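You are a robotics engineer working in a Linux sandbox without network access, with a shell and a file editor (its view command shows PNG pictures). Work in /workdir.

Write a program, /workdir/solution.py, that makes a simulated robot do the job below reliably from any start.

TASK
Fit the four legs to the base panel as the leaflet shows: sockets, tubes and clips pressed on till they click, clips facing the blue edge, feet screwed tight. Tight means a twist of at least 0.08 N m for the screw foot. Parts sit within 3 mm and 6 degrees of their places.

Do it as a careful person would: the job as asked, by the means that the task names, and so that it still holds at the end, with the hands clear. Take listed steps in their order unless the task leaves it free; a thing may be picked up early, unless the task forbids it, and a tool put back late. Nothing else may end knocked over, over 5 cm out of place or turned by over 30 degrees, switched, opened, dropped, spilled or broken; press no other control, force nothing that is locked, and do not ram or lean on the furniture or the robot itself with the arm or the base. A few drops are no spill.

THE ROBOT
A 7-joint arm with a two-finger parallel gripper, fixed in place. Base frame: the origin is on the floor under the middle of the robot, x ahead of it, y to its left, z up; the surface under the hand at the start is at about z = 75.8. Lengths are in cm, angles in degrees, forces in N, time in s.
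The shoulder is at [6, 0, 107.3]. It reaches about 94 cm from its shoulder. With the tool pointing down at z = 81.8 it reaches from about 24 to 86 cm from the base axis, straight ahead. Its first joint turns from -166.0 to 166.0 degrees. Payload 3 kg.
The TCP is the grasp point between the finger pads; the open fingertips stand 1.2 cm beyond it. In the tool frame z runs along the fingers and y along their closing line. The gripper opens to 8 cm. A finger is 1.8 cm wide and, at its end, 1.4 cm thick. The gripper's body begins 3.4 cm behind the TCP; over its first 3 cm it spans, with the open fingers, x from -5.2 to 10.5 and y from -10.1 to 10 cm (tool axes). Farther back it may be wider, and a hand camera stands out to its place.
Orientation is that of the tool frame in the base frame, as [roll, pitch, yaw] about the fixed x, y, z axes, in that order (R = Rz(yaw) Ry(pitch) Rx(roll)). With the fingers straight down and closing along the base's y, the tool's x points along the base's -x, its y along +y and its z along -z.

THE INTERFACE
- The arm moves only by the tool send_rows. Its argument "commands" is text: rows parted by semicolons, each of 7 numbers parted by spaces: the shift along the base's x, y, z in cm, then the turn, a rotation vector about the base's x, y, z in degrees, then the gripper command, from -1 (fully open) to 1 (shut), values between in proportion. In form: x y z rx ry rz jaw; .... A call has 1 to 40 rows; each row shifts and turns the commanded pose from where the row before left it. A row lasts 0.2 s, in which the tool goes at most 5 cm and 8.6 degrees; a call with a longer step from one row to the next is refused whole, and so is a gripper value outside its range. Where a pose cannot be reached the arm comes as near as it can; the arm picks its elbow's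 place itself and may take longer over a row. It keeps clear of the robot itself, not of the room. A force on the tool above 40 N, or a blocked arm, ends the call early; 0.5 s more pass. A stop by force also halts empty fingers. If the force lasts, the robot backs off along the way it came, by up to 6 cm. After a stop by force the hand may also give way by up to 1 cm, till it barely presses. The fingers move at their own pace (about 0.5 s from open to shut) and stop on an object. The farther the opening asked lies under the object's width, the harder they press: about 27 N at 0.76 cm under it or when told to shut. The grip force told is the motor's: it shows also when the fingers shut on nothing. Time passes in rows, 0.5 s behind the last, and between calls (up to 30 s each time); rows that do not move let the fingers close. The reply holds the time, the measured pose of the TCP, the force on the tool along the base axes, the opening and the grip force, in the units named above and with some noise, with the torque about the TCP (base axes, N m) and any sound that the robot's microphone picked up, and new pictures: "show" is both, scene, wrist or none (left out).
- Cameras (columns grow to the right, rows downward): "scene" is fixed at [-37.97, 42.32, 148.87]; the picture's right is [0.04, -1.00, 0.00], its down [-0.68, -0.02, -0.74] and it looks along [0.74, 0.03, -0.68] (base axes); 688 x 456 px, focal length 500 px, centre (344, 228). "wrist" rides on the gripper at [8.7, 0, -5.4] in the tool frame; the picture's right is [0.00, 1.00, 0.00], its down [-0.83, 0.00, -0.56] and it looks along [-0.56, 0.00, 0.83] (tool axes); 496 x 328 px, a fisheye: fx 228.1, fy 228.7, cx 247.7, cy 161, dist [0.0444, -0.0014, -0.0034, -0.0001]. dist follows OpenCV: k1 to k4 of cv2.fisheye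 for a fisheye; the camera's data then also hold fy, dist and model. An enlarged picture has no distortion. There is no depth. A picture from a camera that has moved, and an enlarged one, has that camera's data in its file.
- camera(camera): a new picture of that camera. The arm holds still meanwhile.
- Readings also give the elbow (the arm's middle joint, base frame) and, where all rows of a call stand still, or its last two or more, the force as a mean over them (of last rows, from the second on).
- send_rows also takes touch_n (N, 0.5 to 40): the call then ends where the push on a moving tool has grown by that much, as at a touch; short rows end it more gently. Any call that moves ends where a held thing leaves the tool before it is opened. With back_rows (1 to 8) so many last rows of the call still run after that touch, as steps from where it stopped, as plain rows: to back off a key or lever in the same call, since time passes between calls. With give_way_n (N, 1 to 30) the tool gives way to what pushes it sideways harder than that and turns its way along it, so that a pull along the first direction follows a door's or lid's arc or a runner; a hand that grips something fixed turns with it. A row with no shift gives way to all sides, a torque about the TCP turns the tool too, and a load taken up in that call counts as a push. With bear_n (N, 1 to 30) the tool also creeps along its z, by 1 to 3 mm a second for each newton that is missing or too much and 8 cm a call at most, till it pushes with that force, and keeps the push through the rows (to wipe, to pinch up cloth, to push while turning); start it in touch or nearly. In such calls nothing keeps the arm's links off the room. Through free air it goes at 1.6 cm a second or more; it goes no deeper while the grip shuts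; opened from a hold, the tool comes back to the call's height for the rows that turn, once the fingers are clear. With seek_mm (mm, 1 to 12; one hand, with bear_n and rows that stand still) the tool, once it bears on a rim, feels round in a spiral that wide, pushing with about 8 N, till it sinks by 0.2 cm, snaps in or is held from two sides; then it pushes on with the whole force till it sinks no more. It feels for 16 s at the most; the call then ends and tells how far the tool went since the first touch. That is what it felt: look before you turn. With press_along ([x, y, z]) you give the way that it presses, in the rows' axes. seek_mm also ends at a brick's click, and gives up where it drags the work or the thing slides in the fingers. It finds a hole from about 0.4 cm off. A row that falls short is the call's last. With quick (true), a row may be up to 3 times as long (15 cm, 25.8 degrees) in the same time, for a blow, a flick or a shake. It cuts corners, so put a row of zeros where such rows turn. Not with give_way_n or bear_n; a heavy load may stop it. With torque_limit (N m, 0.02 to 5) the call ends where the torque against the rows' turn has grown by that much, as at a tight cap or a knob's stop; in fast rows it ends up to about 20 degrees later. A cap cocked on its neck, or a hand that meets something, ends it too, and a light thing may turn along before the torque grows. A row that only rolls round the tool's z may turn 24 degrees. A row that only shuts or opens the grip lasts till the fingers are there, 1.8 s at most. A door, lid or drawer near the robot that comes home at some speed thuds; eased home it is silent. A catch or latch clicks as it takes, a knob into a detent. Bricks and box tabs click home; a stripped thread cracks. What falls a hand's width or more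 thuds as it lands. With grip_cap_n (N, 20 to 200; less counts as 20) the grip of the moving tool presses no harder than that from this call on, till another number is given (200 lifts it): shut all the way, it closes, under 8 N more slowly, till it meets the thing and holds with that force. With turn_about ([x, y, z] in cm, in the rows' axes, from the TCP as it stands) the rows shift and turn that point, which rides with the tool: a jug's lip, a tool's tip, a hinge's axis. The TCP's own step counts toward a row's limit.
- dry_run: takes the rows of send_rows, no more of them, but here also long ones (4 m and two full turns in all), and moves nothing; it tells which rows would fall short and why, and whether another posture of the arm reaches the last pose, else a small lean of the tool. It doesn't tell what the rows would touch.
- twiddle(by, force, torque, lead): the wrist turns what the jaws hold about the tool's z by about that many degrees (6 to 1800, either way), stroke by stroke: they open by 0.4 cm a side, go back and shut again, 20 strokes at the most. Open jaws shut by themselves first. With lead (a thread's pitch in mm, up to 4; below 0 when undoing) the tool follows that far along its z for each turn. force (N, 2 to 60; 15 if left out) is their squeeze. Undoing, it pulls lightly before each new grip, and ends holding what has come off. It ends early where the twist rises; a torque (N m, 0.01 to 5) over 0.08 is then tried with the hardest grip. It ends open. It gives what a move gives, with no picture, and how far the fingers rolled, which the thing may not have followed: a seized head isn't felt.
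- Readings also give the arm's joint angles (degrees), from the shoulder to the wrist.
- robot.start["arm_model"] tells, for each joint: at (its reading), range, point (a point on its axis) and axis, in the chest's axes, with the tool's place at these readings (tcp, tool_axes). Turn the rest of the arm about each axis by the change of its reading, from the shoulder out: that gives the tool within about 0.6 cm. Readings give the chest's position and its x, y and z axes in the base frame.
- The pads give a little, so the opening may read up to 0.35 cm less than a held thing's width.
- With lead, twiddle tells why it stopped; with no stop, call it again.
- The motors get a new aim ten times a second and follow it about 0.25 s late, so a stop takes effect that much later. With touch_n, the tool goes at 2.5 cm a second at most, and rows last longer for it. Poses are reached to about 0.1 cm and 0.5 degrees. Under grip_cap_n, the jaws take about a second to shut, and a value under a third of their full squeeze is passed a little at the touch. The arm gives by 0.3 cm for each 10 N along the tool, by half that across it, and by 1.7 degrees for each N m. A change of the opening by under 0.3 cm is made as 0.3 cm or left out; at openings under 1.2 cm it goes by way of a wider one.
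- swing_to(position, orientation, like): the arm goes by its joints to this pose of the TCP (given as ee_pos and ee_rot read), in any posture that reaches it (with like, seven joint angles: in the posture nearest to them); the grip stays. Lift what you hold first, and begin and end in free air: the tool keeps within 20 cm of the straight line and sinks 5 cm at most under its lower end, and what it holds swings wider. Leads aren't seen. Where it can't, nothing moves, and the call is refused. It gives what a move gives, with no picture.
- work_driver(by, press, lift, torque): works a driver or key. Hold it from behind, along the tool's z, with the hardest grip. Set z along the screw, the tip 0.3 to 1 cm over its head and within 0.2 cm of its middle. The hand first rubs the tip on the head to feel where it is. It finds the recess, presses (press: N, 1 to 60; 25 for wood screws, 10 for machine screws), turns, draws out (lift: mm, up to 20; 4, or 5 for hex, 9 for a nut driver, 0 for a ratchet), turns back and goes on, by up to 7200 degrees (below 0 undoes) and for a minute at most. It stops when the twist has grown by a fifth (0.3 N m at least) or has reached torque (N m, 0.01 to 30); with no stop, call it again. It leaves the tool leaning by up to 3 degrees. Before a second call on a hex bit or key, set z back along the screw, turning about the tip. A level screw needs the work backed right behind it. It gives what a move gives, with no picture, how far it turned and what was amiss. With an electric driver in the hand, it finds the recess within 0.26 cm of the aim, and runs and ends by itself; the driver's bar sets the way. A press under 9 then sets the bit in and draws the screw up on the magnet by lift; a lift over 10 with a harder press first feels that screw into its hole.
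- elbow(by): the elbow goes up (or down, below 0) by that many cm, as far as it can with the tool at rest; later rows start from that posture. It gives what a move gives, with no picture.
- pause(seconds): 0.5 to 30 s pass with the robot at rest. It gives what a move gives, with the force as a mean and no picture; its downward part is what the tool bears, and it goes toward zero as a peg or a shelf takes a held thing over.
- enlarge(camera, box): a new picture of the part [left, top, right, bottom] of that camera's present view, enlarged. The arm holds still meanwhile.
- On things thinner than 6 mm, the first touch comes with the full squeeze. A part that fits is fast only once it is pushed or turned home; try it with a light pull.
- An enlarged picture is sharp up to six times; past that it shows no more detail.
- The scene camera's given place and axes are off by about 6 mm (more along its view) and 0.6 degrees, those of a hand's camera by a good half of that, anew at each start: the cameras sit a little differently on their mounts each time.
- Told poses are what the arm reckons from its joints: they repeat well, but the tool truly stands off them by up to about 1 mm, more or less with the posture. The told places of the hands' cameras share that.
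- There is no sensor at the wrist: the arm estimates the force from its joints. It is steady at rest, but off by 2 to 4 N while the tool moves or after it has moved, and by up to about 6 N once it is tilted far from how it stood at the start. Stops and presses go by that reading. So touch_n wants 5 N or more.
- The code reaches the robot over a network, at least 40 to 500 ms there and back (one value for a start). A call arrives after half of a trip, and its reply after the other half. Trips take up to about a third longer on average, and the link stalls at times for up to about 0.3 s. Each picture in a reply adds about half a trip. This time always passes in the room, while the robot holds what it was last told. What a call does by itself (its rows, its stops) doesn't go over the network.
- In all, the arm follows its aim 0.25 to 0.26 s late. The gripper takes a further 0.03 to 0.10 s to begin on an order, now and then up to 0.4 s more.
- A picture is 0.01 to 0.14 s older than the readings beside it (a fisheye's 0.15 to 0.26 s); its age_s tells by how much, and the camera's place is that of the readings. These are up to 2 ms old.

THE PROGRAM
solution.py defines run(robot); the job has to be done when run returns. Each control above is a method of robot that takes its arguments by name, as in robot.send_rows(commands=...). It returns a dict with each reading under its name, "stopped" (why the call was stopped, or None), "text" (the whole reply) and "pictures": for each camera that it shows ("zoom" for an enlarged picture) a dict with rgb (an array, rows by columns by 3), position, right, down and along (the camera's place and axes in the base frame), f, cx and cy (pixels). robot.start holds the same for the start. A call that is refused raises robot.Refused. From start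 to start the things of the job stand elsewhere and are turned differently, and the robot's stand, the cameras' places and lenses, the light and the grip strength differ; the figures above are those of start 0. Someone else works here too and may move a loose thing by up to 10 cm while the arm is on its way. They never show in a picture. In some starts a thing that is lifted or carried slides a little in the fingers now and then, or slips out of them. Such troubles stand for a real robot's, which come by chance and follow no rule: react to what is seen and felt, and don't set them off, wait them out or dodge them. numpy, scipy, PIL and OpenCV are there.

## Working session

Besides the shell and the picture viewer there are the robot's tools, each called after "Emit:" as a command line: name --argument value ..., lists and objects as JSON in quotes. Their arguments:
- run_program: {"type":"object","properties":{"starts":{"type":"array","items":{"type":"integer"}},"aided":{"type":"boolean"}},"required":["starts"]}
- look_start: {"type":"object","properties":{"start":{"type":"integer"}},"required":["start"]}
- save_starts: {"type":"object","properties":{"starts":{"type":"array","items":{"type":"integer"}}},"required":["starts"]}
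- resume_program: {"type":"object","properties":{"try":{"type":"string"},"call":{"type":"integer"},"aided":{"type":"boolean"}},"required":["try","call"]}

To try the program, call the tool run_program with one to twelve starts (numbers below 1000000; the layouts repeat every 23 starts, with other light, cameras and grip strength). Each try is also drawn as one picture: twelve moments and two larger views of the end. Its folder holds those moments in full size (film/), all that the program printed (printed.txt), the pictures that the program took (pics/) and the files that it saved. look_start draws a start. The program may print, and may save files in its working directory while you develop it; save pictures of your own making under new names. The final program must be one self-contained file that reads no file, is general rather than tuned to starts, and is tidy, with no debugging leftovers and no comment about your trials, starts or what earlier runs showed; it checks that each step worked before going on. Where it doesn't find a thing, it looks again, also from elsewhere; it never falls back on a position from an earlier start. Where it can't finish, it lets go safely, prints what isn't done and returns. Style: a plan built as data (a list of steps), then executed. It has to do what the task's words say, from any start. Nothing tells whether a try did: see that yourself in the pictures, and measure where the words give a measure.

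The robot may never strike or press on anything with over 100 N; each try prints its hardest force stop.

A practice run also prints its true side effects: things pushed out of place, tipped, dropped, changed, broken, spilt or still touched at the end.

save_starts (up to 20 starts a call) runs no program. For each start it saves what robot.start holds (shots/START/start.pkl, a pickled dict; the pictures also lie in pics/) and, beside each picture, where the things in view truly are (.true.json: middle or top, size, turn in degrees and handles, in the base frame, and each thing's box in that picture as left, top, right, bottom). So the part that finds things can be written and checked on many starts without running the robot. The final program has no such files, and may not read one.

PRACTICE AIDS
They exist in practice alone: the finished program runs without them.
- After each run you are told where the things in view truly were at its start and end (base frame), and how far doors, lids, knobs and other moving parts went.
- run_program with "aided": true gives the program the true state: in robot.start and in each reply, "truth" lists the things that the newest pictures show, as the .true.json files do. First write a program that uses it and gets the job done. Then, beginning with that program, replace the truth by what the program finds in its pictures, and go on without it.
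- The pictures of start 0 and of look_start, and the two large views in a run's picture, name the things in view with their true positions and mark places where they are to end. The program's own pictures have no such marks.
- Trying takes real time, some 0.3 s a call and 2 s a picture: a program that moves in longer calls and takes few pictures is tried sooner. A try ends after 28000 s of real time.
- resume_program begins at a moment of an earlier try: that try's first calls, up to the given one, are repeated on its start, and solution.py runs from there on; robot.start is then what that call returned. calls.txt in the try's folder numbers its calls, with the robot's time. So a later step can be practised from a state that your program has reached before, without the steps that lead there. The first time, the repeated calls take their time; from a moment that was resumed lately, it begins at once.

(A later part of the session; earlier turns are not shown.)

```bash
cd /workdir; cat src/70_job.py
```

```text
# ---------------------------------------------------------------- the job

FRAMING = {SOCKET: 5.5, TUBE: 8.0, CLIP: 5.5, FOOT: 5.5}
FIRMLY_HELD, LOOSELY_HELD = (0.3, 0.08, 0.3, 0.8, 1.2, 1.5), (0.5, 0.1, 0.5, 1.5, 5.0, 5.0)
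SLIDES = ([(x, z, 0) for z in (0, 0.6, 1.2, 1.8, -0.6) for x in (0, -0.6, -1.2, 0.6, 1.2) if x or z]
          + [(0, 0, angle) for angle in both_ways((4, 12, 20, 32))])
LEANING = 0.27
TIGHT = 0.15
THREAD_PITCH, THREAD_LENGTH = 3.0, 0.9   # mm; cm

# Views in the panel's frame: x, y, distance, radius, slant, and heading of the camera.
PANEL_VIEWS = [(-3, 0, 34, 22, 0, 0), (-5, 10, 25, 14, 0, 120), (-5, -10, 25, 14, 0, 240), (0, 0, 32, 22, 25, 180)]
WIDE_SURVEY = [(-10, y) for y in (-46, -23, 0, 23, 46)] + [(16, y) for y in (44, 22, 0, -22, -44)]
CLOSE_SURVEY = [(x, side * y) for x, side in ((-14, 1), (4, -1), (22, 1)) for y in range(-54, 55, 18)]
UNKNOWN = Shape("unknown", [Solid((20, -45, -2), (55, 50, 32)), Solid((-21, -65, -2), (35, 65, 11))])


def end_vote(part, z, view, others):
    """How far a part's end at the height z bears out its supposed way up: -1 to 1, or 0 if it is not seen."""
    mark, ways = MARKS[part.shape], np.arange(0, 360, 4) if part.shape is TUBE else np.arange(40, 320, 4)
    points = apply(part.pose, [[radius * heading(way) + z * Z for way in ways] for radius in mark.rings])
    seen = view.shows(points) & ~hidden(points.reshape(-1, 3), view.eye, others).reshape(4, -1)
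    seen = seen.all(0).reshape(-1, 5).all(1)
    if seen.mean() < 0.6 or angle_between(view.eye - points[0, 0], part.pose[:3, 2] * (1 if z else -1)) > 66:
        return 0.0
    light = sample(view.log_rgb.mean(-1), view.project(points))
    steps = (light[2:].mean(0) - light[:2].mean(0)).reshape(-1, 5).mean(1)[seen]
    contrast = np.percentile(steps if part.shape is TUBE else np.abs(steps), 70)
    return float(np.clip(2.5 * (contrast / mark.contrast - 1), -0.6, 1)) * (1 if z == mark.z else -1)


def staging_rests(shape):
    """The ways to set a part down, each with its headings and its oddness. A tube is not stood up."""
    for poses, oddness in rests(shape):
        ways = range(0, 360, 20) if len(poses) > 1 else [0]
        if shape is not TUBE or len(poses) > 1:
            yield poses[0], ways, oddness
        if shape is CLIP and abs(poses[0, 2, 0]) < 0.5:
            yield poses[0] @ turned_over(CLIP), ways, oddness


def aligned(goal, part):
    """Of the poses that are as good as the goal, the one nearest to a part's present pose."""
    relative = inverse(goal) @ part.pose
    spin = bearing([relative[0, 0] + relative[1, 1], relative[1, 0] - relative[0, 1]])
    return goal @ turn(Z, {SOCKET: 90 * round(spin / 90), CLIP: 0}.get(part.shape, spin))


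class Job:
    def __init__(self, robot):
        self.arm = Arm(robot)
        self.planner = Planner(self.arm.chain)
        self.bench, self.panel_views = None, []
        self.legs = [{} for _ in LEG_PLACES]
        self.last_place = None

    # ------------------------------------------------------------ looking

    def find_panel(self):
        arm = self.arm
        panel, score = guess_panel(View(arm.robot.camera(camera="scene")["pictures"]["scene"]))
        views = []
        for x, y, distance, radius, slant, way in PANEL_VIEWS if score > 0.6 else ():
            point = apply(panel, (x, y, 0))
            view = arm.look(point, radius, eyes_over(point, distance, (0, 12, 25), slant),
                            [Thing(UNKNOWN, panel), Thing(WALLS, panel)], bearing(panel[:3, 0]) + way)
            if view and not views:
                panel, holes = match_holes(view, panel)
                view = view if holes >= 8 else None
            views += [view] if view else []
        if len(views) >= 3:
            mount, panel, residual, used = calibrate(views, panel)
            if used >= 3 and residual < 1.2:
                arm.mount, arm.table = mount, Thing(OVER_TABLE, panel)
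                self.bench, self.panel_views = Bench(panel), views
                return
        arm.swing(arm.joints + [30, -10, 0, 0, 0, 0, 0])
        raise Trouble("the panel is not to be seen")

    def sweep(self, places, distance, things):
        points = [apply(self.bench.panel.pose, (x, y, 0)) for x, y in places]
        views = [self.arm.look(point, distance * 2 / 3, eyes_over(point, distance), things) for point in points]
        return [view for view in views if view]

    def survey(self):
        bench = self.bench
        things = bench.things + [Thing(UNKNOWN, bench.panel.pose)]
        views = self.panel_views + self.sweep(WIDE_SURVEY, 36, things)
        self.arm.mount, panel, _, _ = calibrate(views, bench.panel.pose)
        self.bench = bench = Bench(panel)
        bench.take_stock(views)
        if any(bench.missing(shape) for shape in COUNTS) or not bench.all_of(LEAFLET):
            bench.take_stock(views + self.sweep(CLOSE_SURVEY, 28, things))
        if not bench.all_of(LEAFLET):
            bench.things.append(Thing(Shape("unknown", UNKNOWN.solids[:1]), panel, fitted=True))
        self.last_place = bench.panel.middle

    def look_around(self, point):
        """Brings the surroundings of a point up to date, and searches on while something is missing."""
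        bench, point = self.bench, np.append(point[:2], PANEL_Z)
        sides = bearing(point - self.arm.chain.shoulder) + np.array([[110, 140, 80], [-110, -140, -80]])
        views = [self.arm.look(point, 19, eyes_over(point, 30, (0, 15, 30), 15, ways), bench.things) for ways in sides]
        views = [view for view in views if view]
        bench.take_stock(views)
        for places, distance in ((WIDE_SURVEY, 36), (CLOSE_SURVEY, 28)):
            if any(bench.missing(shape) for shape in SEATS):
                views += self.sweep(places, distance, bench.things)
                bench.take_stock(views)

    def find_ends(self, part):
        """Looks at the ends of a tube or a clip and turns its frame the way that they show."""
        others, votes, used = self.bench.besides(part), [], []
        ends = sorted((0.0, 2 * part.shape.middle[2]),
                      key=lambda z: np.linalg.norm(apply(part.pose, z * Z) - self.arm.chain.shoulder))
        self.last_place = part.middle
        for slant, z in itertools.product((50, 35, 50), ends):
            point, outward = apply(part.pose, z * Z), part.pose[:3, 2] * (1 if z else -1)
            face = apply(part.pose, rim(MARKS[part.shape].rings[-1], z)[:, :3]) + 0.4 * outward
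            eyes = [(eye, cost + (angle_between(eye - point, outward) / 35) ** 2) for distance in (17, 24)
                    for eye, cost in eyes_over(point, distance, (0, 20, 35, 50, 65), slant, range(0, 360, 15))
                    if angle_between(eye - point, outward) < 62 and hidden(face, eye, others).mean() < 0.2
                    and all(angle_between(eye - point, earlier - point) > 15 for earlier in used)]
            if view := self.arm.look(point, FRAMING[part.shape] - 1, eyes, self.bench.things):
                used.append(view.eye)
                self.see_again(part, view)
                votes.append(end_vote(part, z, view, others))
            if abs(sum(votes)) >= 1 or np.count_nonzero(votes) >= 3:
                break
        if sum(votes) < 0:
            part.pose = part.pose @ turned_over(part.shape)
        part.ends_known = any(votes)

    def see_again(self, part, view):
        """Refines a part's pose from a close view."""
        others, spreads = self.bench.besides(part), (0.4, 0.2, 0.1, 0.05)
        again = fit(part, [view], others, (0.5, 0.5, 0.05, 0.4, 0.4, 8), spreads=spreads)
        if again.score < 0.55:
            free = fit(part, [view], others, (0.5, 0.5, 0.3, 5, 5, 8), spreads=spreads)
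            again = free if free.score > again.score + 0.15 and free.base > TABLE_Z - 0.2 else again
        if again.score < CONVINCING or np.linalg.norm(again.middle - part.middle) > 1.2:
            raise Trouble(f"the {part.shape.name} is not where it was")
        part.pose = again.pose

    def see_load(self, view):
        """Measures how the held part sits in the hand, where it may have slid."""
        arm = self.arm

        def fitted(x, z, angle):
            guess = replace(arm.load, pose=arm.pose @ shift(x, 0, z) @ turn(Y, angle) @ arm.load.pose)
            freedom = LOOSELY_HELD if angle else FIRMLY_HELD
            return fit(guess, [view], (), freedom, arm.pose, (0.4, 0.25, 0.15, 0.08, 0.04))

        def merit(thing):
            return thing.score - 0.06 - 0.003 * np.linalg.norm(difference(best.pose, thing.pose)[1])

        best = fitted(0, 0, 0)
        if best.score < 0.75:
            slid = max((fitted(*slide) for slide in SLIDES), key=merit)
            best = slid if merit(slid) > best.score else best
        if best.score < 0.3:
            raise Trouble("the part is not to be made out in the hand")
        arm.load.pose = inverse(arm.pose) @ best.pose
        return best

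    # ------------------------------------------------------------ taking and setting down

    def take(self, plan):
        """Grips a part after a last look at it, and lifts it clear."""
        arm, part = self.arm, plan.part
        self.last_place = part.middle
        self.planner.tried.append(plan.tool)
        arm.open_to(plan.opening)
        arm.come_to(plan.joints, between(plan.tool, plan.path[0], 3), self.bench.things)
        planned = part.pose
        self.see_again(part, arm.picture(part.middle, FRAMING[part.shape]))
        path = part.pose @ inverse(planned) @ np.array(plan.path)
        arm.settle_at(path[0], 0.1)
        for tool in path[1:]:
            if not arm.feel_along(tool, 0.5 if len(path) == 2 else 0.3):
                raise Trouble("something is in the fingers' way")
        arm.settle_at(path[-1], 0.1)
        arm.close_on(plan.grip.width)
        arm.load = replace(part, pose=inverse(plan.grip.pose))
        self.bench.things.remove(part)
        self.lift(max(LIFT, SEATS[part.shape].rise * self.bench.is_on_leg(part)))

    def lift(self, height):
        if not self.arm.glide(moved(self.arm.pose, height * Z), pace=0.8):
            raise Trouble(f"the part did not come up: {self.arm.reply['stopped']}")

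    def carry_over(self, goals, rise, costs=0.0):
        """Brings the held part over one of the goals; gives the plan for setting it down."""
        arm, turns = self.arm, SYMMETRIES[self.arm.load.shape]
        costs = np.repeat(np.broadcast_to(costs, len(goals)), len(turns))
        goals = [replace(goal, pose=goal.pose @ turned) for goal in goals for turned in turns]
        grip = Grip(inverse(arm.load.pose), arm.load_width)
        plans = self.planner.plans(goals, [grip], self.bench.things, rise, costs, limit=2 * TOO_DEAR)
        for plan in itertools.islice(plans, 6):
            above = arm.chain.follow(plan.joints, between(plan.tool, moved(plan.tool, rise * Z), 4))
            if above is not None and arm.travel(above[-1], self.bench.things):
                self.planner.tried.append(plan.tool)
                arm.settle_at(moved(plan.tool, rise * Z), 0.15)
                return plan
        raise Trouble("there is no way to set the part down")

    def let_go(self, opening):
        """Opens the fingers; gives the part, now on the bench again."""
        arm = self.arm
        part, arm.load = replace(arm.load, pose=arm.pose @ arm.load.pose), None
        self.bench.things.append(part)
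        self.last_place = part.middle
        arm.release(opening)
        return part

    def withdraw(self):
        """Takes the open hand back along its axis, or upward if that way is barred."""
        arm, start = self.arm, self.arm.pose
        if not arm.glide(start @ shift(z=-APPROACH), pace=1.0):
            arm.glide(start, pace=1.0)
            self.lift(2 * APPROACH)

    def set_down(self, stages, costs=0.0):
        arm = self.arm
        plan = self.carry_over(stages, LIFT, costs)
        held = self.see_load(arm.picture(apply(arm.pose, arm.load.middle), 6.5))
        tool = aligned(plan.part.pose, held) @ inverse(arm.load.pose)
        arm.settle_at(moved(tool, 1.0 * Z), 0.15)
        arm.feel_along(tool, 0.25)
        part = self.let_go(plan.opening)
        self.withdraw()
        return part

    def stages(self, part, spare_panel=False):
        """Free places to rest a part on, in all its ways of resting, with their costs."""
        bench = self.bench
        others = [thing for thing in bench.besides(part) if thing.shape is not WALLS]
        table = Grid(bench.panel.pose, (-13, 26), (-56, 57), 2).points(TABLE_Z + 1).reshape(-1, 3)
        room = np.minimum.reduce([thing.distance(table) for thing in others])
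        reach = np.linalg.norm((table - self.arm.chain.shoulder)[:, :2], axis=1)
        dear = 0.4 * np.maximum(11 - room, 0) + ((reach - 60) / 12) ** 2 + np.linalg.norm(table - part.middle, axis=1) / 60
        spots = [] if spare_panel else [(apply(bench.panel.pose, (x, 0, 0)), 0.0) for x in (4, -4)]
        for index in np.argsort(dear):
            if len(spots) < 7 and room[index] > 4 and all(np.linalg.norm(table[index] - spot) > 8 for spot, _ in spots):
                spots.append((table[index] - Z, dear[index]))
        stages, costs = [], []
        for (spot, cost), (rest, ways, oddness) in itertools.product(spots, staging_rests(part.shape)):
            for way in ways:
                stage = replace(part, pose=moved(turn(Z, way) @ rest, spot))
                points = apply(stage.pose, part.shape.skin)
                if gap_to(others, points[points[:, 2] > spot[2] + 0.9], enough=1) > 0.8:
                    stages.append(stage)
                    costs.append(cost + 40 * oddness + 2 * (abs(stage.pose[2, 2] - part.pose[2, 2]) > 0.3))
        return stages, np.array(costs)

    def is_pinned(self, part, things):
        """Whether lifting a part would upset another."""
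        loose = [thing for thing in things if thing is not part and thing.shape in SEATS and not thing.fitted]
        points = apply(part.pose, part.shape.skin)
        return gap_to(loose, np.array([points + height * Z for height in (1, 2, 3)])) < min(gap_to(loose, points), 0.2) - 0.1

    def move(self, way):
        self.take(way.pick)
        part = self.set_down([way.release])
        part.pose = way.stage.pose @ inverse(way.release.pose) @ part.pose

    def way_aside(self, part, point):
        """How to move a part well away from a point, or None."""
        stages, costs = self.stages(part, spare_panel=True)
        near = np.array([np.linalg.norm(stage.middle - point) < 16 for stage in stages])
        return self.planner.staging(part, GRIPS[part.shape], stages, costs + 20 * near, self.bench.things)

    def way_to_grips(self, part, finals):
        """The first of one or two moves after which a final grip can take a part, or None."""
        planner, things = self.planner, self.bench.things
        stages, costs = self.stages(part)
        return planner.staging(part, finals, stages, costs, things) or planner.staging(
            part, planner.feeding_grips(finals, stages, costs, self.bench.besides(part)), stages, costs, things)

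    def prepare(self, part, finals):
        """Makes a part easier to take: sets it down elsewhere, or moves a neighbour out of the way."""
        things = self.bench.things
        way = not self.is_pinned(part, things) and self.way_to_grips(part, finals)
        for other in sorted(self.loose(*SEATS), key=lambda other: np.linalg.norm(other.middle - part.middle))[1:4]:
            rest = self.bench.besides(other)
            if not way and np.linalg.norm(other.middle - part.middle) < 18 and not self.is_pinned(part, rest) and next(
                    self.planner.picks(part, GRIPS[part.shape], rest), None):
                way = self.way_aside(other, part.middle)
        if way:
            self.move(way)
        return bool(way)

    def nudge(self, part):
        """Pushes a part that is hemmed in to where it has room; tells whether there was a way."""
        arm, things = self.arm, self.bench.things
        plans = (plan for step in self.bench.pushes(part) for plan in self.planner.nudges(part, step, things))
        plan = not part.stands_tall and next(plans, None)
        if not plan:
            return False
        self.last_place = part.middle
        self.planner.tried.append(plan.path[1])
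        arm.open_to(0)
        arm.come_to(plan.joints, between(plan.path[1], plan.path[0], 3), things)
        if arm.feel_along(plan.path[1]):
            arm.feel_along(plan.path[2], 0.3)
            arm.glide(moved(arm.pose, 0.5 * unit((plan.path[1] - plan.path[2])[:3, 3])))
        part.pose = moved(part.pose, (arm.pose - plan.path[1])[:3, 3] * [1, 1, 0])
        self.withdraw()
        arm.open_to(8)
        self.look_around(part.middle)
        return True

    def loose(self, *shapes):
        return [thing for thing in self.bench.things if thing.shape in shapes and not thing.fitted]

    def lying_on(self, goal):
        """The loose parts that are in the way of a part going to its goal."""
        rise = SEATS[goal.shape].rise
        column = np.array([apply(goal.pose, goal.shape.skin) + height * Z for height in (0, rise / 2, rise)])
        return [part for part in self.loose(*SEATS) if gap_to([part], column) < 1.2]

    def clear_away(self, part, point):
        """Gets a part out of the way; tells whether it could be moved."""
        if way := self.way_aside(part, point):
            self.move(way)
        return bool(way) or self.nudge(part)

    def fetch(self, goal):
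        """Takes a part in a grip with which it can be brought to a goal."""
        bench, shape = self.bench, goal.shape
        for _ in range(10):
            in_the_way = self.lying_on(goal)
            strays = [part for part in in_the_way if part.shape is not shape or part is not in_the_way[0]]
            if strays and self.clear_away(strays[0], goal.middle):
                continue
            fixtures = [thing for thing in bench.things if thing not in in_the_way]
            finals = self.planner.fitting_grips(goal, fixtures, SEATS[shape].rise)
            parts = [part for part in in_the_way if part.shape is shape] or sorted(self.loose(shape), key=lambda part: (
                part.failures, not part.ends_known, np.linalg.norm(part.middle - goal.middle)))
            if not parts:
                raise Trouble(f"no {shape.name} is to be seen")
            plans = []
            for part in parts:
                if shape in MARKS and not part.ends_known and not plans:
                    self.find_ends(part)
                if (shape not in MARKS or part.ends_known) and not self.is_pinned(part, bench.things):
                    plans += itertools.islice(self.planner.picks(part, finals, bench.things), 1)
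            if plans:
                plan = min(plans, key=lambda plan: plan.cost + 3 * plan.part.failures)
                plan.part.failures += 1
                return self.take(plan)
            if not any(self.prepare(part, finals) for part in parts) and not any(map(self.nudge, parts)):
                break
        raise Trouble(f"no {shape.name} can be gripped")

    # ------------------------------------------------------------ fitting

    def aim(self, goal, host):
        """Looks at the held part and at its host; gives the tool's pose for home."""
        arm, target = self.arm, goal.pose
        middle = apply(arm.pose, arm.load.middle)
        view = arm.picture(middle if goal.shape is TUBE else middle - 1.2 * Z, FRAMING[goal.shape])
        held = self.see_load(view)
        if goal.shape in MARKS and held.failures < 3 and end_vote(held, 2 * goal.shape.middle[2], view, []) < -0.3:
            arm.load.ends_known = False
            raise Trouble(f"the {goal.shape.name} seems to be upside down")
        mouth = apply(host.pose, host.shape.middle + host.shape.bounds.half[2] * Z)
        if view.shows(mouth):
            seen = fit(host, [view], [held], (0.12, 0.12, 0.02, 0.2, 0.2, 0.3), pose(mouth), (0.2, 0.1, 0.05))
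            if seen.score > 0.3:
                target = moved(target, (apply(seen.pose @ inverse(host.pose), mouth) - mouth) * [1, 1, 0])
        return aligned(target, held) @ inverse(arm.load.pose)

    def insert(self, goal, host):
        """Lowers the held part into its seat and, but for a foot, presses it till it clicks."""
        arm, seat = self.arm, SEATS[goal.shape]
        for count in range(3):
            home = self.aim(goal, host)
            hand = Body(arm.chain, arm.opening + 0.6)
            if hand.hand_gap(self.bench.things, between(home, moved(home, seat.rise * Z))) < -0.25:
                raise Trouble(f"the {goal.shape.name} has slid too far in the fingers")
            arm.settle_at(moved(home, (seat.rise - 0.6) * Z))
            arm.sounds.clear()
            unloaded = arm.force[2]
            arm.feel_along(moved(home, (seat.entered - 0.4) * Z), 0.3)
            if count and arm.pose[2, 3] - home[2, 3] > seat.entered:
                arm.seek()
                arm.feel_along(moved(arm.pose, (home[2, 3] + seat.entered - 0.4 - arm.pose[2, 3]) * Z), 0.3)
            entered = arm.pose[2, 3] - home[2, 3] < seat.entered
            if entered and (goal.shape is FOOT or arm.press(home[2, 3] - 0.7, unloaded, 30)):
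                return
            self.lift(home[2, 3] + seat.rise - arm.pose[2, 3])
        if entered and goal.shape is CLIP:
            arm.load.pose = arm.load.pose @ turned_over(CLIP)
            raise Trouble("the clip does not click; it may be upside down")
        raise Trouble(f"the {goal.shape.name} does not go home")

    def confirm(self, part):
        """Gives a seated part as it is seen, if need be from elsewhere; None if it is not there."""
        view = self.arm.picture(part.middle, FRAMING[part.shape])
        for turned in (0, 120, 240):
            if turned:
                eyes = eyes_over(part.middle, 22, (15, 30, 45), 30, bearing(view.eye - part.middle) + np.arange(60, 181, 30))
                view = self.arm.look(part.middle, FRAMING[part.shape], eyes, self.bench.things) or view
            seen = fit(part, [view], self.bench.besides(part), (0.2, 0.2, 0.1, 1.5, 1.5, 8))
            turned_by = np.linalg.norm(difference(part.pose, aligned(seen.pose, part))[1])
            if seen.score > CONVINCING and np.linalg.norm(seen.middle - part.middle) < 0.45 and turned_by < 4.5:
                return seen
        return None

    def straighten(self, part, seen):
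        """If a seated part is seen to lean, takes hold of it and presses it down once more."""
        arm, top = self.arm, part.shape.middle + part.shape.bounds.half[2] * Z
        if np.linalg.norm((apply(seen.pose, top) - apply(part.pose, top))[:2]) < LEANING:
            return
        grips = [grip for grip in GRIPS[part.shape] if grip.for_fitting]
        if plan := next(self.planner.plans([part], grips, self.bench.things), None):
            arm.open_to(plan.opening)
            arm.come_to(plan.joints, between(plan.tool, plan.path[0], 3), self.bench.things)
            if arm.feel_along(plan.tool):
                arm.close_on(plan.grip.width)
                arm.sounds.clear()
                arm.press(plan.tool[2, 3] - 0.5, arm.force[2], 22)
                arm.release(plan.opening)
            self.withdraw()

    def give_up(self, part, leg):
        """Counts a part as loose again."""
        part.fitted = False
        del self.legs[leg][part.shape]
        raise Trouble(f"the {part.shape.name} is not in its seat")

    def fit_part(self, shape, leg):
        goal, seat, parts = self.bench.seat_of(shape, leg), SEATS[shape], self.legs[leg]
        if shape not in parts:
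            self.fetch(goal)
            plan = self.carry_over([goal], seat.rise)
            self.insert(goal, parts.get(seat.host) or Thing(HOLES, self.bench.panel.pose @ pose(LEG_PLACES[leg])))
            part = parts[shape] = self.let_go(plan.opening)
            part.pose, part.fitted = aligned(goal.pose, part), True
            if shape is FOOT:
                part.pose = moved(part.pose, THREAD_LENGTH * Z)
            self.withdraw()
        seen = self.confirm(parts[shape]) or self.give_up(parts[shape], leg)
        if shape is TUBE:
            self.straighten(parts[shape], seen)

    def screw_tight(self, leg):
        if FOOT not in self.legs[leg]:
            self.fit_part(FOOT, leg)
        arm, foot, goal = self.arm, self.legs[leg][FOOT], self.bench.seat_of(FOOT, leg)
        upright = [grip for grip in GRIPS[FOOT] if grip.kind == (0, 0)]
        plans = list(itertools.islice(self.planner.plans([foot], upright, self.bench.things), 12))
        if not plans:
            raise Trouble("the foot is out of reach")
        plan = min(plans, key=lambda plan: plan.cost + abs(plan.joints[6] - arm.joints[6]) / 90 + (plan.joints[6] / 90) ** 2)
        self.planner.tried.append(plan.tool)
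        arm.open_to(7.0)
        arm.come_to(plan.joints, between(plan.tool, plan.path[0], 3), self.bench.things)
        seen = self.confirm(foot) or self.give_up(foot, leg)
        tool = moved(plan.tool, seen.middle - foot.middle)
        arm.come_to(plan.joints, between(tool, tool @ shift(z=-APPROACH), 3), self.bench.things)
        if not arm.feel_along(tool):
            raise Trouble("something is in the fingers' way")
        arm.settle_at(tool)
        tight = any("rose to the torque" in arm.call("twiddle", by=720, force=15, torque=TIGHT, lead=THREAD_PITCH)["text"]
                    for _ in range(4))
        foot.pose = moved(foot.pose, max(arm.pose[2, 3] - tool[2, 3], goal.middle[2] - foot.middle[2]) * Z)
        arm.open_to(7.0)
        self.withdraw()
        seen = self.confirm(foot)
        if not (tight and seen and seen.middle[2] - goal.middle[2] < 0.25):
            raise Trouble("the foot did not come down tight")
        self.straighten(foot, seen)

    # ------------------------------------------------------------ after trouble

    def free_hand(self):
        arm = self.arm
        if arm.load:
            self.lift(2.0)
            self.set_down(*self.stages(replace(arm.load, pose=arm.pose @ arm.load.pose)))
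        elif self.last_place is not None:
            if arm.opening < 0.5:
                self.last_place = arm.pose[:3, 3]
            if arm.body().gap(self.bench.things, arm.joints) < 1.5:
                arm.open_to(max(arm.opening + 1.0, 4 * (1 - arm.jaw)))
                self.withdraw()
        arm.open_to(8)

    def recover(self):
        """Frees the hand and looks at the place where it last worked."""
        self.free_hand()
        if self.last_place is not None:
            self.look_around(self.last_place)

    def park(self):
        point = apply(self.bench.panel.pose, (-3, 0, 0))
        self.arm.open_to(8)
        if not self.arm.look(point, 26, eyes_over(point, 42), self.bench.things):
            self.lift(2 * APPROACH)

    def stand_down(self):
        """Leaves the work undone, with nothing in the hand."""
        arm = self.arm
        with suppress(*SETBACKS):
            self.free_hand()
        with suppress(*SETBACKS):
            if arm.load:
                arm.feel_along(moved(arm.pose, (TABLE_Z - arm.pose[2, 3]) * Z))
                self.let_go(arm.opening + 1.5)
                self.withdraw()
            if self.bench:
                self.park()


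# ---------------------------------------------------------------- the plan

@dataclass(frozen=True)
class Step:
    name: str
    action: Callable
    arguments: tuple = ()
    tries: int = 12


LEG_NAMES = ("rear left", "rear right", "front left", "front right")
FRONT_LEGS = (2, 3)


def build_plan():
    steps = [Step("find the panel", Job.find_panel), Step("survey the table", Job.survey)]
    for shape, legs in ((SOCKET, range(4)), (TUBE, range(4)), (CLIP, FRONT_LEGS)):
        steps += [Step(f"press on the {LEG_NAMES[leg]} {shape.name}", Job.fit_part, (shape, leg)) for leg in legs]
    for leg in range(4):
        steps += [Step(f"put in the {LEG_NAMES[leg]} foot", Job.fit_part, (FOOT, leg)),
                  Step(f"screw the {LEG_NAMES[leg]} foot tight", Job.screw_tight, (leg,))]
    return steps + [Step("take the hand away", Job.park)]


def carry_out(job, step):
    job.planner.tried.clear()
    for count in range(step.tries):
        try:
            if count:
                job.recover()
            step.action(job, *step.arguments)
            return True
        except SETBACKS as trouble:
            print(f"{step.name}: {trouble}")
    return False


def run(robot):
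    job, steps = Job(robot), build_plan()
    for index, step in enumerate(steps):
        if not carry_out(job, step):
            job.stand_down()
            print("Not done:", "; ".join(step.name for step in steps[index:]))
            return
    print("All four legs are fitted.")
```

```bash
cd /workdir; cat src/00_base.py src/10_shapes.py
```

```text
"""Fits four legs (socket, tube, clip, screw foot) to a base panel.

The hand camera is calibrated on the panel's holes, the table is surveyed, and a list of steps is
worked off. Each step looks at its part, plans a grip, measures the part in the hand, fits it and
checks the result. Lengths are in cm, forces in N, angles in degrees; poses are 4 x 4 matrices.
"""
import heapq
import itertools
import math
from collections.abc import Callable
from contextlib import suppress
from dataclasses import dataclass, replace
from functools import cached_property, lru_cache

import cv2
import numpy as np
from scipy.ndimage import minimum_filter
from scipy.optimize import least_squares
from scipy.sparse.csgraph import dijkstra
from scipy.spatial import cKDTree
from scipy.spatial.transform import Rotation

TABLE_Z = 74.0
PANEL_Z = 75.8
X, Y, Z = np.eye(3)

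# Panel frame: origin on its top, amid the legs; x leads away from the blue edge.
LEG_PLACES = np.array([[8.2, 15.0, 0], [8.2, -15.0, 0], [-8.2, 15.0, 0], [-8.2, -15.0, 0]])
PEG_PLACES = np.array([[a, b, 0] for a in (-1.6, 1.6) for b in (-1.6, 1.6)])
HOLE_PLACES = (LEG_PLACES[:, None] + PEG_PLACES).reshape(-1, 3)


class Trouble(Exception):
    """An action did not work out; the step may be tried again."""


class Refusal(Trouble):
    """The robot refused a call; nothing has moved."""


# A picture or a layout that defeats the arithmetic counts as trouble, too.
SETBACKS = (Trouble, ArithmeticError, LookupError, ValueError, cv2.error)


# ---------------------------------------------------------------- geometry

def unit(v):
    v = np.asarray(v, float)
    return v / np.maximum(np.linalg.norm(v, axis=-1, keepdims=True), 1e-12)


def pose(position=(0, 0, 0), rotation=None):
    result = np.eye(4)
    result[:3, 3] = position
    if rotation is not None:
        result[:3, :3] = rotation
    return result


def shift(x=0.0, y=0.0, z=0.0):
    return pose((x, y, z))


def turn(axis, degrees):
    return pose(rotation=Rotation.from_rotvec(unit(axis) * math.radians(degrees)).as_matrix())


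def twist(vector):
    """The pose for a shift and a rotation vector (radians)."""
    return pose(vector[:3], Rotation.from_rotvec(vector[3:6]).as_matrix())


def frame(position, z_axis, x_hint):
    z_axis = unit(z_axis)
    y_axis = unit(np.cross(z_axis, x_hint))
    return pose(position, np.column_stack([np.cross(y_axis, z_axis), y_axis, z_axis]))


def inverse(matrix):
    return np.linalg.inv(matrix)


def apply(matrix, points):
    return np.asarray(points, float) @ np.swapaxes(matrix[..., :3, :3], -1, -2) + (
        matrix[:3, 3] if matrix.ndim == 2 else matrix[..., None, :3, 3])


def moved(matrix, offset):
    result = np.array(matrix)
    result[..., :3, 3] += offset
    return result


def heading(degrees):
    return np.array([math.cos(math.radians(degrees)), math.sin(math.radians(degrees)), 0.0])


def bearing(vector):
    return math.degrees(math.atan2(vector[1], vector[0]))


def angle_between(a, b):
    return np.degrees(np.arccos(np.clip(np.sum(unit(a) * unit(b), axis=-1), -1, 1)))


def roll_pitch_yaw(matrix):
    yaw = bearing(matrix[:3, 0])
    rest = turn(Z, -yaw) @ matrix
    return [bearing([rest[1, 1], -rest[1, 2]]), bearing([rest[0, 0], -rest[2, 0]]), yaw]


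def difference(start, end):
    """Shift and rotation vector (degrees, base axes) that lead from one pose to another."""
    rotation = Rotation.from_matrix(end[:3, :3] @ start[:3, :3].T)
    return end[:3, 3] - start[:3, 3], np.degrees(rotation.as_rotvec())


# ---------------------------------------------------------------- shapes

class Solid:
    """A box, or a cylinder about its z, less any hollows."""

    def __init__(self, low, high, is_round=False, hollows=(), at=None):
        low, high = np.array(low, float), np.array(high, float)
        self.pose = (np.eye(4) if at is None else at) @ pose((low + high) / 2)
        self.back = inverse(self.pose)
        self.half, self.is_round, self.hollows = (high - low) / 2, is_round, hollows

    def distance(self, points):
        local = np.abs(apply(self.back, points))
        if self.is_round:
            gaps = [np.hypot(local[..., 0], local[..., 1]) - self.half[0], local[..., 2] - self.half[2]]
        else:
            gaps = [local[..., axis] - self.half[axis] for axis in range(3)]
        distance = np.sqrt(sum(np.maximum(gap, 0) ** 2 for gap in gaps))
        distance += np.minimum(np.maximum.reduce(gaps), 0)
        for hollow in self.hollows:
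            distance = np.maximum(distance, -hollow.distance(points))
        return distance

    def span(self, eye, rays):
        """How far along each ray the outer form is entered and left."""
        start, way = apply(self.back, eye), rays @ self.pose[:3, :3]
        way = np.where(np.abs(way) < 1e-9, 1e-9, way)
        first, second = (-self.half - start) / way, (self.half - start) / way
        enter, leave = np.minimum(first, second), np.maximum(first, second)
        if not self.is_round:
            return enter.max(-1), leave.min(-1)
        square = (way[..., :2] ** 2).sum(-1)
        middle = -(way[..., :2] @ start[:2]) / square
        root = middle ** 2 - (start[:2] @ start[:2] - self.half[0] ** 2) / square
        reach = np.where(root > 0, np.sqrt(np.abs(root)), -1e6)
        return np.maximum(middle - reach, enter[..., 2]), np.minimum(middle + reach, leave[..., 2])

    def hit(self, eye, rays):
        enter, leave = self.span(eye, rays)
        gaps = [hollow.span(eye, rays) for hollow in self.hollows]
        for gap_start, gap_end in gaps * len(gaps):
            enter = np.where((gap_start <= enter) & (enter < gap_end), gap_end, enter)
        return np.where((enter < leave) & (leave > 0), enter, np.inf)

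    def skin(self, spacing):
        """Points all over the surface."""
        ticks = [np.linspace(-h, h, int(np.ceil(2 * h / spacing)) + 1) for h in self.half]
        points = np.stack(np.meshgrid(*ticks, indexing="ij"), -1).reshape(-1, 3)
        points = points[(np.abs(points) > self.half - 1e-6).any(1)]
        if self.is_round:
            points[:, :2] = unit(points[:, :2]) * np.abs(points[:, :2]).max(1, keepdims=True)
        points = apply(self.pose, points)
        return points[self.distance(points) < 0.01]


def cylinder(radius, bottom, top, hollows=(), at=None):
    return Solid((-radius, -radius, bottom), (radius, radius, top), True, hollows, at)


def rim(radius, z, at=(0, 0, 0), arc=(0, 360), spacing=0.3):
    """Points and tangents along a level circle."""
    count = max(8, int(math.radians(arc[1] - arc[0]) * radius / spacing))
    angles = np.radians(arc[0] + (arc[1] - arc[0]) * (np.arange(count) + 0.5) / count)
    c, s, zero = np.cos(angles), np.sin(angles), np.zeros(count)
    return np.column_stack([radius * c + at[0], radius * s + at[1], zero + z, -s, c, zero])


def line(start, end, spacing=0.3):
    start, end = np.array(start, float), np.array(end, float)
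    count = max(2, int(np.linalg.norm(end - start) / spacing))
    points = start + (end - start) * ((np.arange(count) + 1) / (count + 1))[:, None]
    return np.hstack([points, np.tile(unit(end - start), (count, 1))])


def box_edges(low, high, spacing=0.3):
    corners = list(itertools.product(*zip(low, high)))
    return [line(a, b, spacing) for a, b in itertools.combinations(corners, 2)
            if sum(p != q for p, q in zip(a, b)) == 1]


class Shape:
    """Solids for clearance and sight, with the edges and round flanks that pictures show."""

    def __init__(self, name, solids, edges=(), flanks=(), shade="any"):
        self.name, self.solids, self.flanks, self.shade = name, solids, flanks, shade
        self.edges = np.vstack(edges) if len(edges) else np.zeros((0, 6))
        corners = np.vstack([apply(solid.pose, solid.half * list(itertools.product((-1, 1), repeat=3)))
                             for solid in solids])
        self.bounds = Solid(corners.min(0), corners.max(0))
        self.middle = self.bounds.pose[:3, 3]

    def distance(self, points):
        return np.minimum.reduce([solid.distance(points) for solid in self.solids])

    def hit(self, eye, rays):
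        return np.minimum.reduce([solid.hit(eye, rays) for solid in self.solids])

    @cached_property
    def skin(self):
        return np.vstack([solid.skin(0.6) for solid in self.solids])


SOCKET_HEIGHT, PEG_LENGTH, SOCKET_FLOOR = 3.9, 1.1, 1.5
TUBE_LENGTH, TUBE_RADIUS = 11.5, 1.55
CLIP_HEIGHT = 2.4
FOOT_HEIGHT, STEM_LENGTH = 5.2, 2.6
BLOCK_HEIGHT = 3.2

SOCKET = Shape(
    "socket",
    [Solid((-2.8, -2.8, PEG_LENGTH), (2.8, 2.8, SOCKET_FLOOR)),
     cylinder(2.05, SOCKET_FLOOR, SOCKET_HEIGHT, [cylinder(1.63, 1.0, 4.5), cylinder(1.8, 3.65, 4.5)])]
    + [cylinder(0.38, 0, PEG_LENGTH, at=pose(place)) for place in PEG_PLACES]
    + [Solid((2.0, -0.11, SOCKET_FLOOR), (2.5, 0.11, 3.0), at=turn(Z, a)) for a in (45, 135, 225, 315)],
    box_edges((-2.78, -2.78, 1.17), (2.78, 2.78, 1.46))
    + [rim(2.04, SOCKET_HEIGHT), rim(1.8, SOCKET_HEIGHT), rim(1.63, 3.6, spacing=0.6)],
    [(2.04, SOCKET_FLOOR, SOCKET_HEIGHT)], "grey")

# The tube's threaded mouth is on top.
TUBE = Shape(
    "tube",
    [cylinder(TUBE_RADIUS, 0, TUBE_LENGTH, [cylinder(1.07, 8, 12), cylinder(1.23, TUBE_LENGTH - 0.16, 12)])],
    [rim(1.53, 0.05), rim(1.545, TUBE_LENGTH - 0.04), rim(1.07, TUBE_LENGTH - 0.16), rim(1.23, TUBE_LENGTH)],
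    [(1.535, 0, TUBE_LENGTH)], "black")

# The clip's gap opens along its x; the plate is on the other side. Its bore is chamfered below.
CLIP = Shape(
    "clip",
    [cylinder(2.04, 0, CLIP_HEIGHT, [cylinder(1.64, -1, 3), Solid((0, -0.93, -1), (3, 0.93, 3))]),
     Solid((-3.0, -2.3, 0), (-2.6, 2.3, CLIP_HEIGHT)), Solid((-2.6, -0.69, 0.3), (-1.9, 0.69, 2.1))],
    box_edges((-2.98, -2.28, 0.03), (-2.62, 2.28, 2.37))
    + [rim(radius, z, arc=(31, 329)) for radius in (1.64, 2.04) for z in (0, CLIP_HEIGHT)]
    + [line((1.42, side * 0.82, z), (1.77, side * 1.02, z), 0.12) for side in (-1, 1) for z in (0, CLIP_HEIGHT)],
    [(2.04, 0, CLIP_HEIGHT)], "white")

FOOT = Shape(
    "foot",
    [cylinder(0.85, 0, 0.25), cylinder(1.0, 0.25, STEM_LENGTH), cylinder(1.58, STEM_LENGTH, 4.0),
     cylinder(2.65, 4.0, FOOT_HEIGHT - 0.05)],
    [rim(0.85, 0.03), rim(1.58, STEM_LENGTH + 0.03), rim(2.65, 4.0), rim(2.65, FOOT_HEIGHT - 0.1)],
    [(1.0, 0.3, STEM_LENGTH), (1.58, STEM_LENGTH, 4.0), (2.65, 4.0, FOOT_HEIGHT)], "black")

# The turns that leave a part as it was.
SYMMETRIES = {shape: [turn(Z, spin) for spin in range(0, 360, step)]
              for shape, step in ((SOCKET, 90), (TUBE, 10), (CLIP, 360), (FOOT, 10))}

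BLOCK = Shape(
    "block", [Solid((-14, -3.3, 0), (14, 3.3, BLOCK_HEIGHT))],
    box_edges((-14, -3.3, 0), (14, 3.3, BLOCK_HEIGHT), 0.6), shade="wood")

PANEL = Shape(
    "panel",
    [Solid((-14.3, -20, -1.8), (13.2, 20, 0)), Solid((-17.3, -1.5, -1.8), (-13.3, 1.5, 0.9))]
    + [Solid((12.1, y - 1.5, -1.8), (16.3, y + 1.5, 0.9)) for y in (-6.1, 6.1)])

HOLES = Shape("holes", [Solid((-4, -4, -1), (4, 4, 0))], [rim(0.41, 0, place, spacing=0.15) for place in PEG_PLACES])

# The leaflet leans back on its stand; its lower edge and its view from above make it out.
LEAN = shift(z=0.5) @ turn(Y, 30)
LEAFLET = Shape(
    "leaflet", [Solid((0, -21.2, 0), (0.3, 21.2, 30.2), at=LEAN), Solid((0, -21.2, 0), (19, 21.2, 0.4)),
                Solid((7, -21.2, 0), (19, 21.2, 10))],
    [line(apply(LEAN, (0, *start)), apply(LEAN, (0, *end)), spacing) for start, end, spacing in (
        ((-6.3, 2.1), (-19.0, 2.1), 0.4), ((-6.3, 10.85), (-19.0, 10.85), 0.4), ((-6.3, 2.1), (-6.3, 10.85), 0.4),
        ((-19.0, 2.1), (-19.0, 10.85), 0.4), ((-21.0, 0.1), (21.0, 0.1), 1.0))])

# The room in the panel's frame: the table's top and what lies behind and beside it.
TABLE_X, TABLE_Y = (-21.0, 54.0), (-65.0, 65.0)
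OVER_TABLE = Shape("table", [Solid((TABLE_X[0], TABLE_Y[0], -10), (TABLE_X[1], TABLE_Y[1], 100))])
WALLS = Shape("walls", [Solid((55, -150, -80), (80, 150, 150)), Solid((-150, -110, -80), (80, -74, 150))])


@dataclass(frozen=True)
class Seat:
    """Where a kind of part ends: heights are those of its base."""
    home: float     # over the panel's top
    rise: float     # over home, where it is clear of its host
    entered: float  # over home, where it has found its way in
    host: Shape


SEATS = {SOCKET: Seat(-1.05, 2.2, 0.8, HOLES), TUBE: Seat(0.55, 3.5, 0.85, SOCKET),
         CLIP: Seat(2.9, 10.3, 0.85, TUBE), FOOT: Seat(9.3, 3.8, 1.4, TUBE)}


@dataclass(frozen=True)
class Mark:
    """What tells one end of a part from the other: a step in brightness between two pairs of rings."""
    z: float
    rings: tuple
    contrast: float


# The tube's mouth and the clip's chamfer.
MARKS = {TUBE: Mark(TUBE_LENGTH, (0.7, 0.9, 1.22, 1.33), 0.27),
         CLIP: Mark(0.0, (1.72, 1.77, 1.9, 1.95), 0.075)}


def turned_over(shape):
    """The turn that swaps a part's ends."""
    return shift(z=2 * shape.middle[2]) @ turn(X, 180)


# The hand in the tool's frame, with room to spare and as the camera sees it. A finger's y counts from its pad.
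FINGER = [((-0.9, 0, -0.9), (0.9, 1.5, 1.2)), ((-1.0, 0.4, -1.7), (1.0, 2.0, -0.9)),
          ((-1.1, 0.8, -3.4), (1.1, 2.6, -1.7))]
HAND_BODY = [
    Solid((-2.1, -10.1, -6.0), (2.1, 10.1, -3.4)), Solid((-3.0, -10.2, -11.5), (3.0, 10.2, -6.0)),
    Solid((-5.2, -2.2, -8.8), (-2.7, 2.2, -4.2)), Solid((7.5, -1.5, -8.3), (11.1, 1.5, -4.4)),
    Solid((3.0, -0.7, -10.3), (7.5, 0.7, -6.3)), Solid((-3.5, -9.1, -16.0), (3.5, 0, -10.0)),
    cylinder(4.6, -14.0, -10.0), cylinder(5.0, -28.0, -14.0)]
SEEN_FINGER = [((-0.9, 0, -0.7), (0.9, 1.4, 0.95)), ((-1.0, 0.8, -1.7), (1.0, 2.2, -0.7)),
               ((-1.05, 1.15, -3.5), (1.05, 2.7, -1.7))]
SEEN_BODY = [Solid((-1.7, -10.1, -6.0), (1.7, 10.1, -3.45))]


def fingers(opening, boxes):
    return [Solid(*box, at=turn(Z, side) @ shift(y=opening / 2)) for side in (0, 180) for box in boxes]


# The hand camera in the tool's frame (right, down, along), and its fisheye lens.
CAMERA = pose((8.7, 0, -5.4), np.array([[0, 1, 0], [-0.827, 0, -0.562], [-0.562, 0, 0.827]]).T)


@dataclass(eq=False)
class Thing:
    shape: Shape
    pose: np.ndarray
    score: float = 1.0
    fitted: bool = False
    ends_known: bool = False
    failures: int = 0

    @property
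    def middle(self):
        return apply(self.pose, self.shape.middle)

    @property
    def base(self):
        """The height of its lowest point."""
        return apply(self.pose, self.shape.skin)[:, 2].min()

    @property
    def stands_tall(self):
        return self.shape in (TUBE, FOOT) and self.pose[2, 2] > 0.9

    def distance(self, points):
        return self.shape.distance(apply(inverse(self.pose), points))

    def hit(self, eye, rays):
        return self.shape.hit(apply(inverse(self.pose), eye), rays @ self.pose[:3, :3])
```

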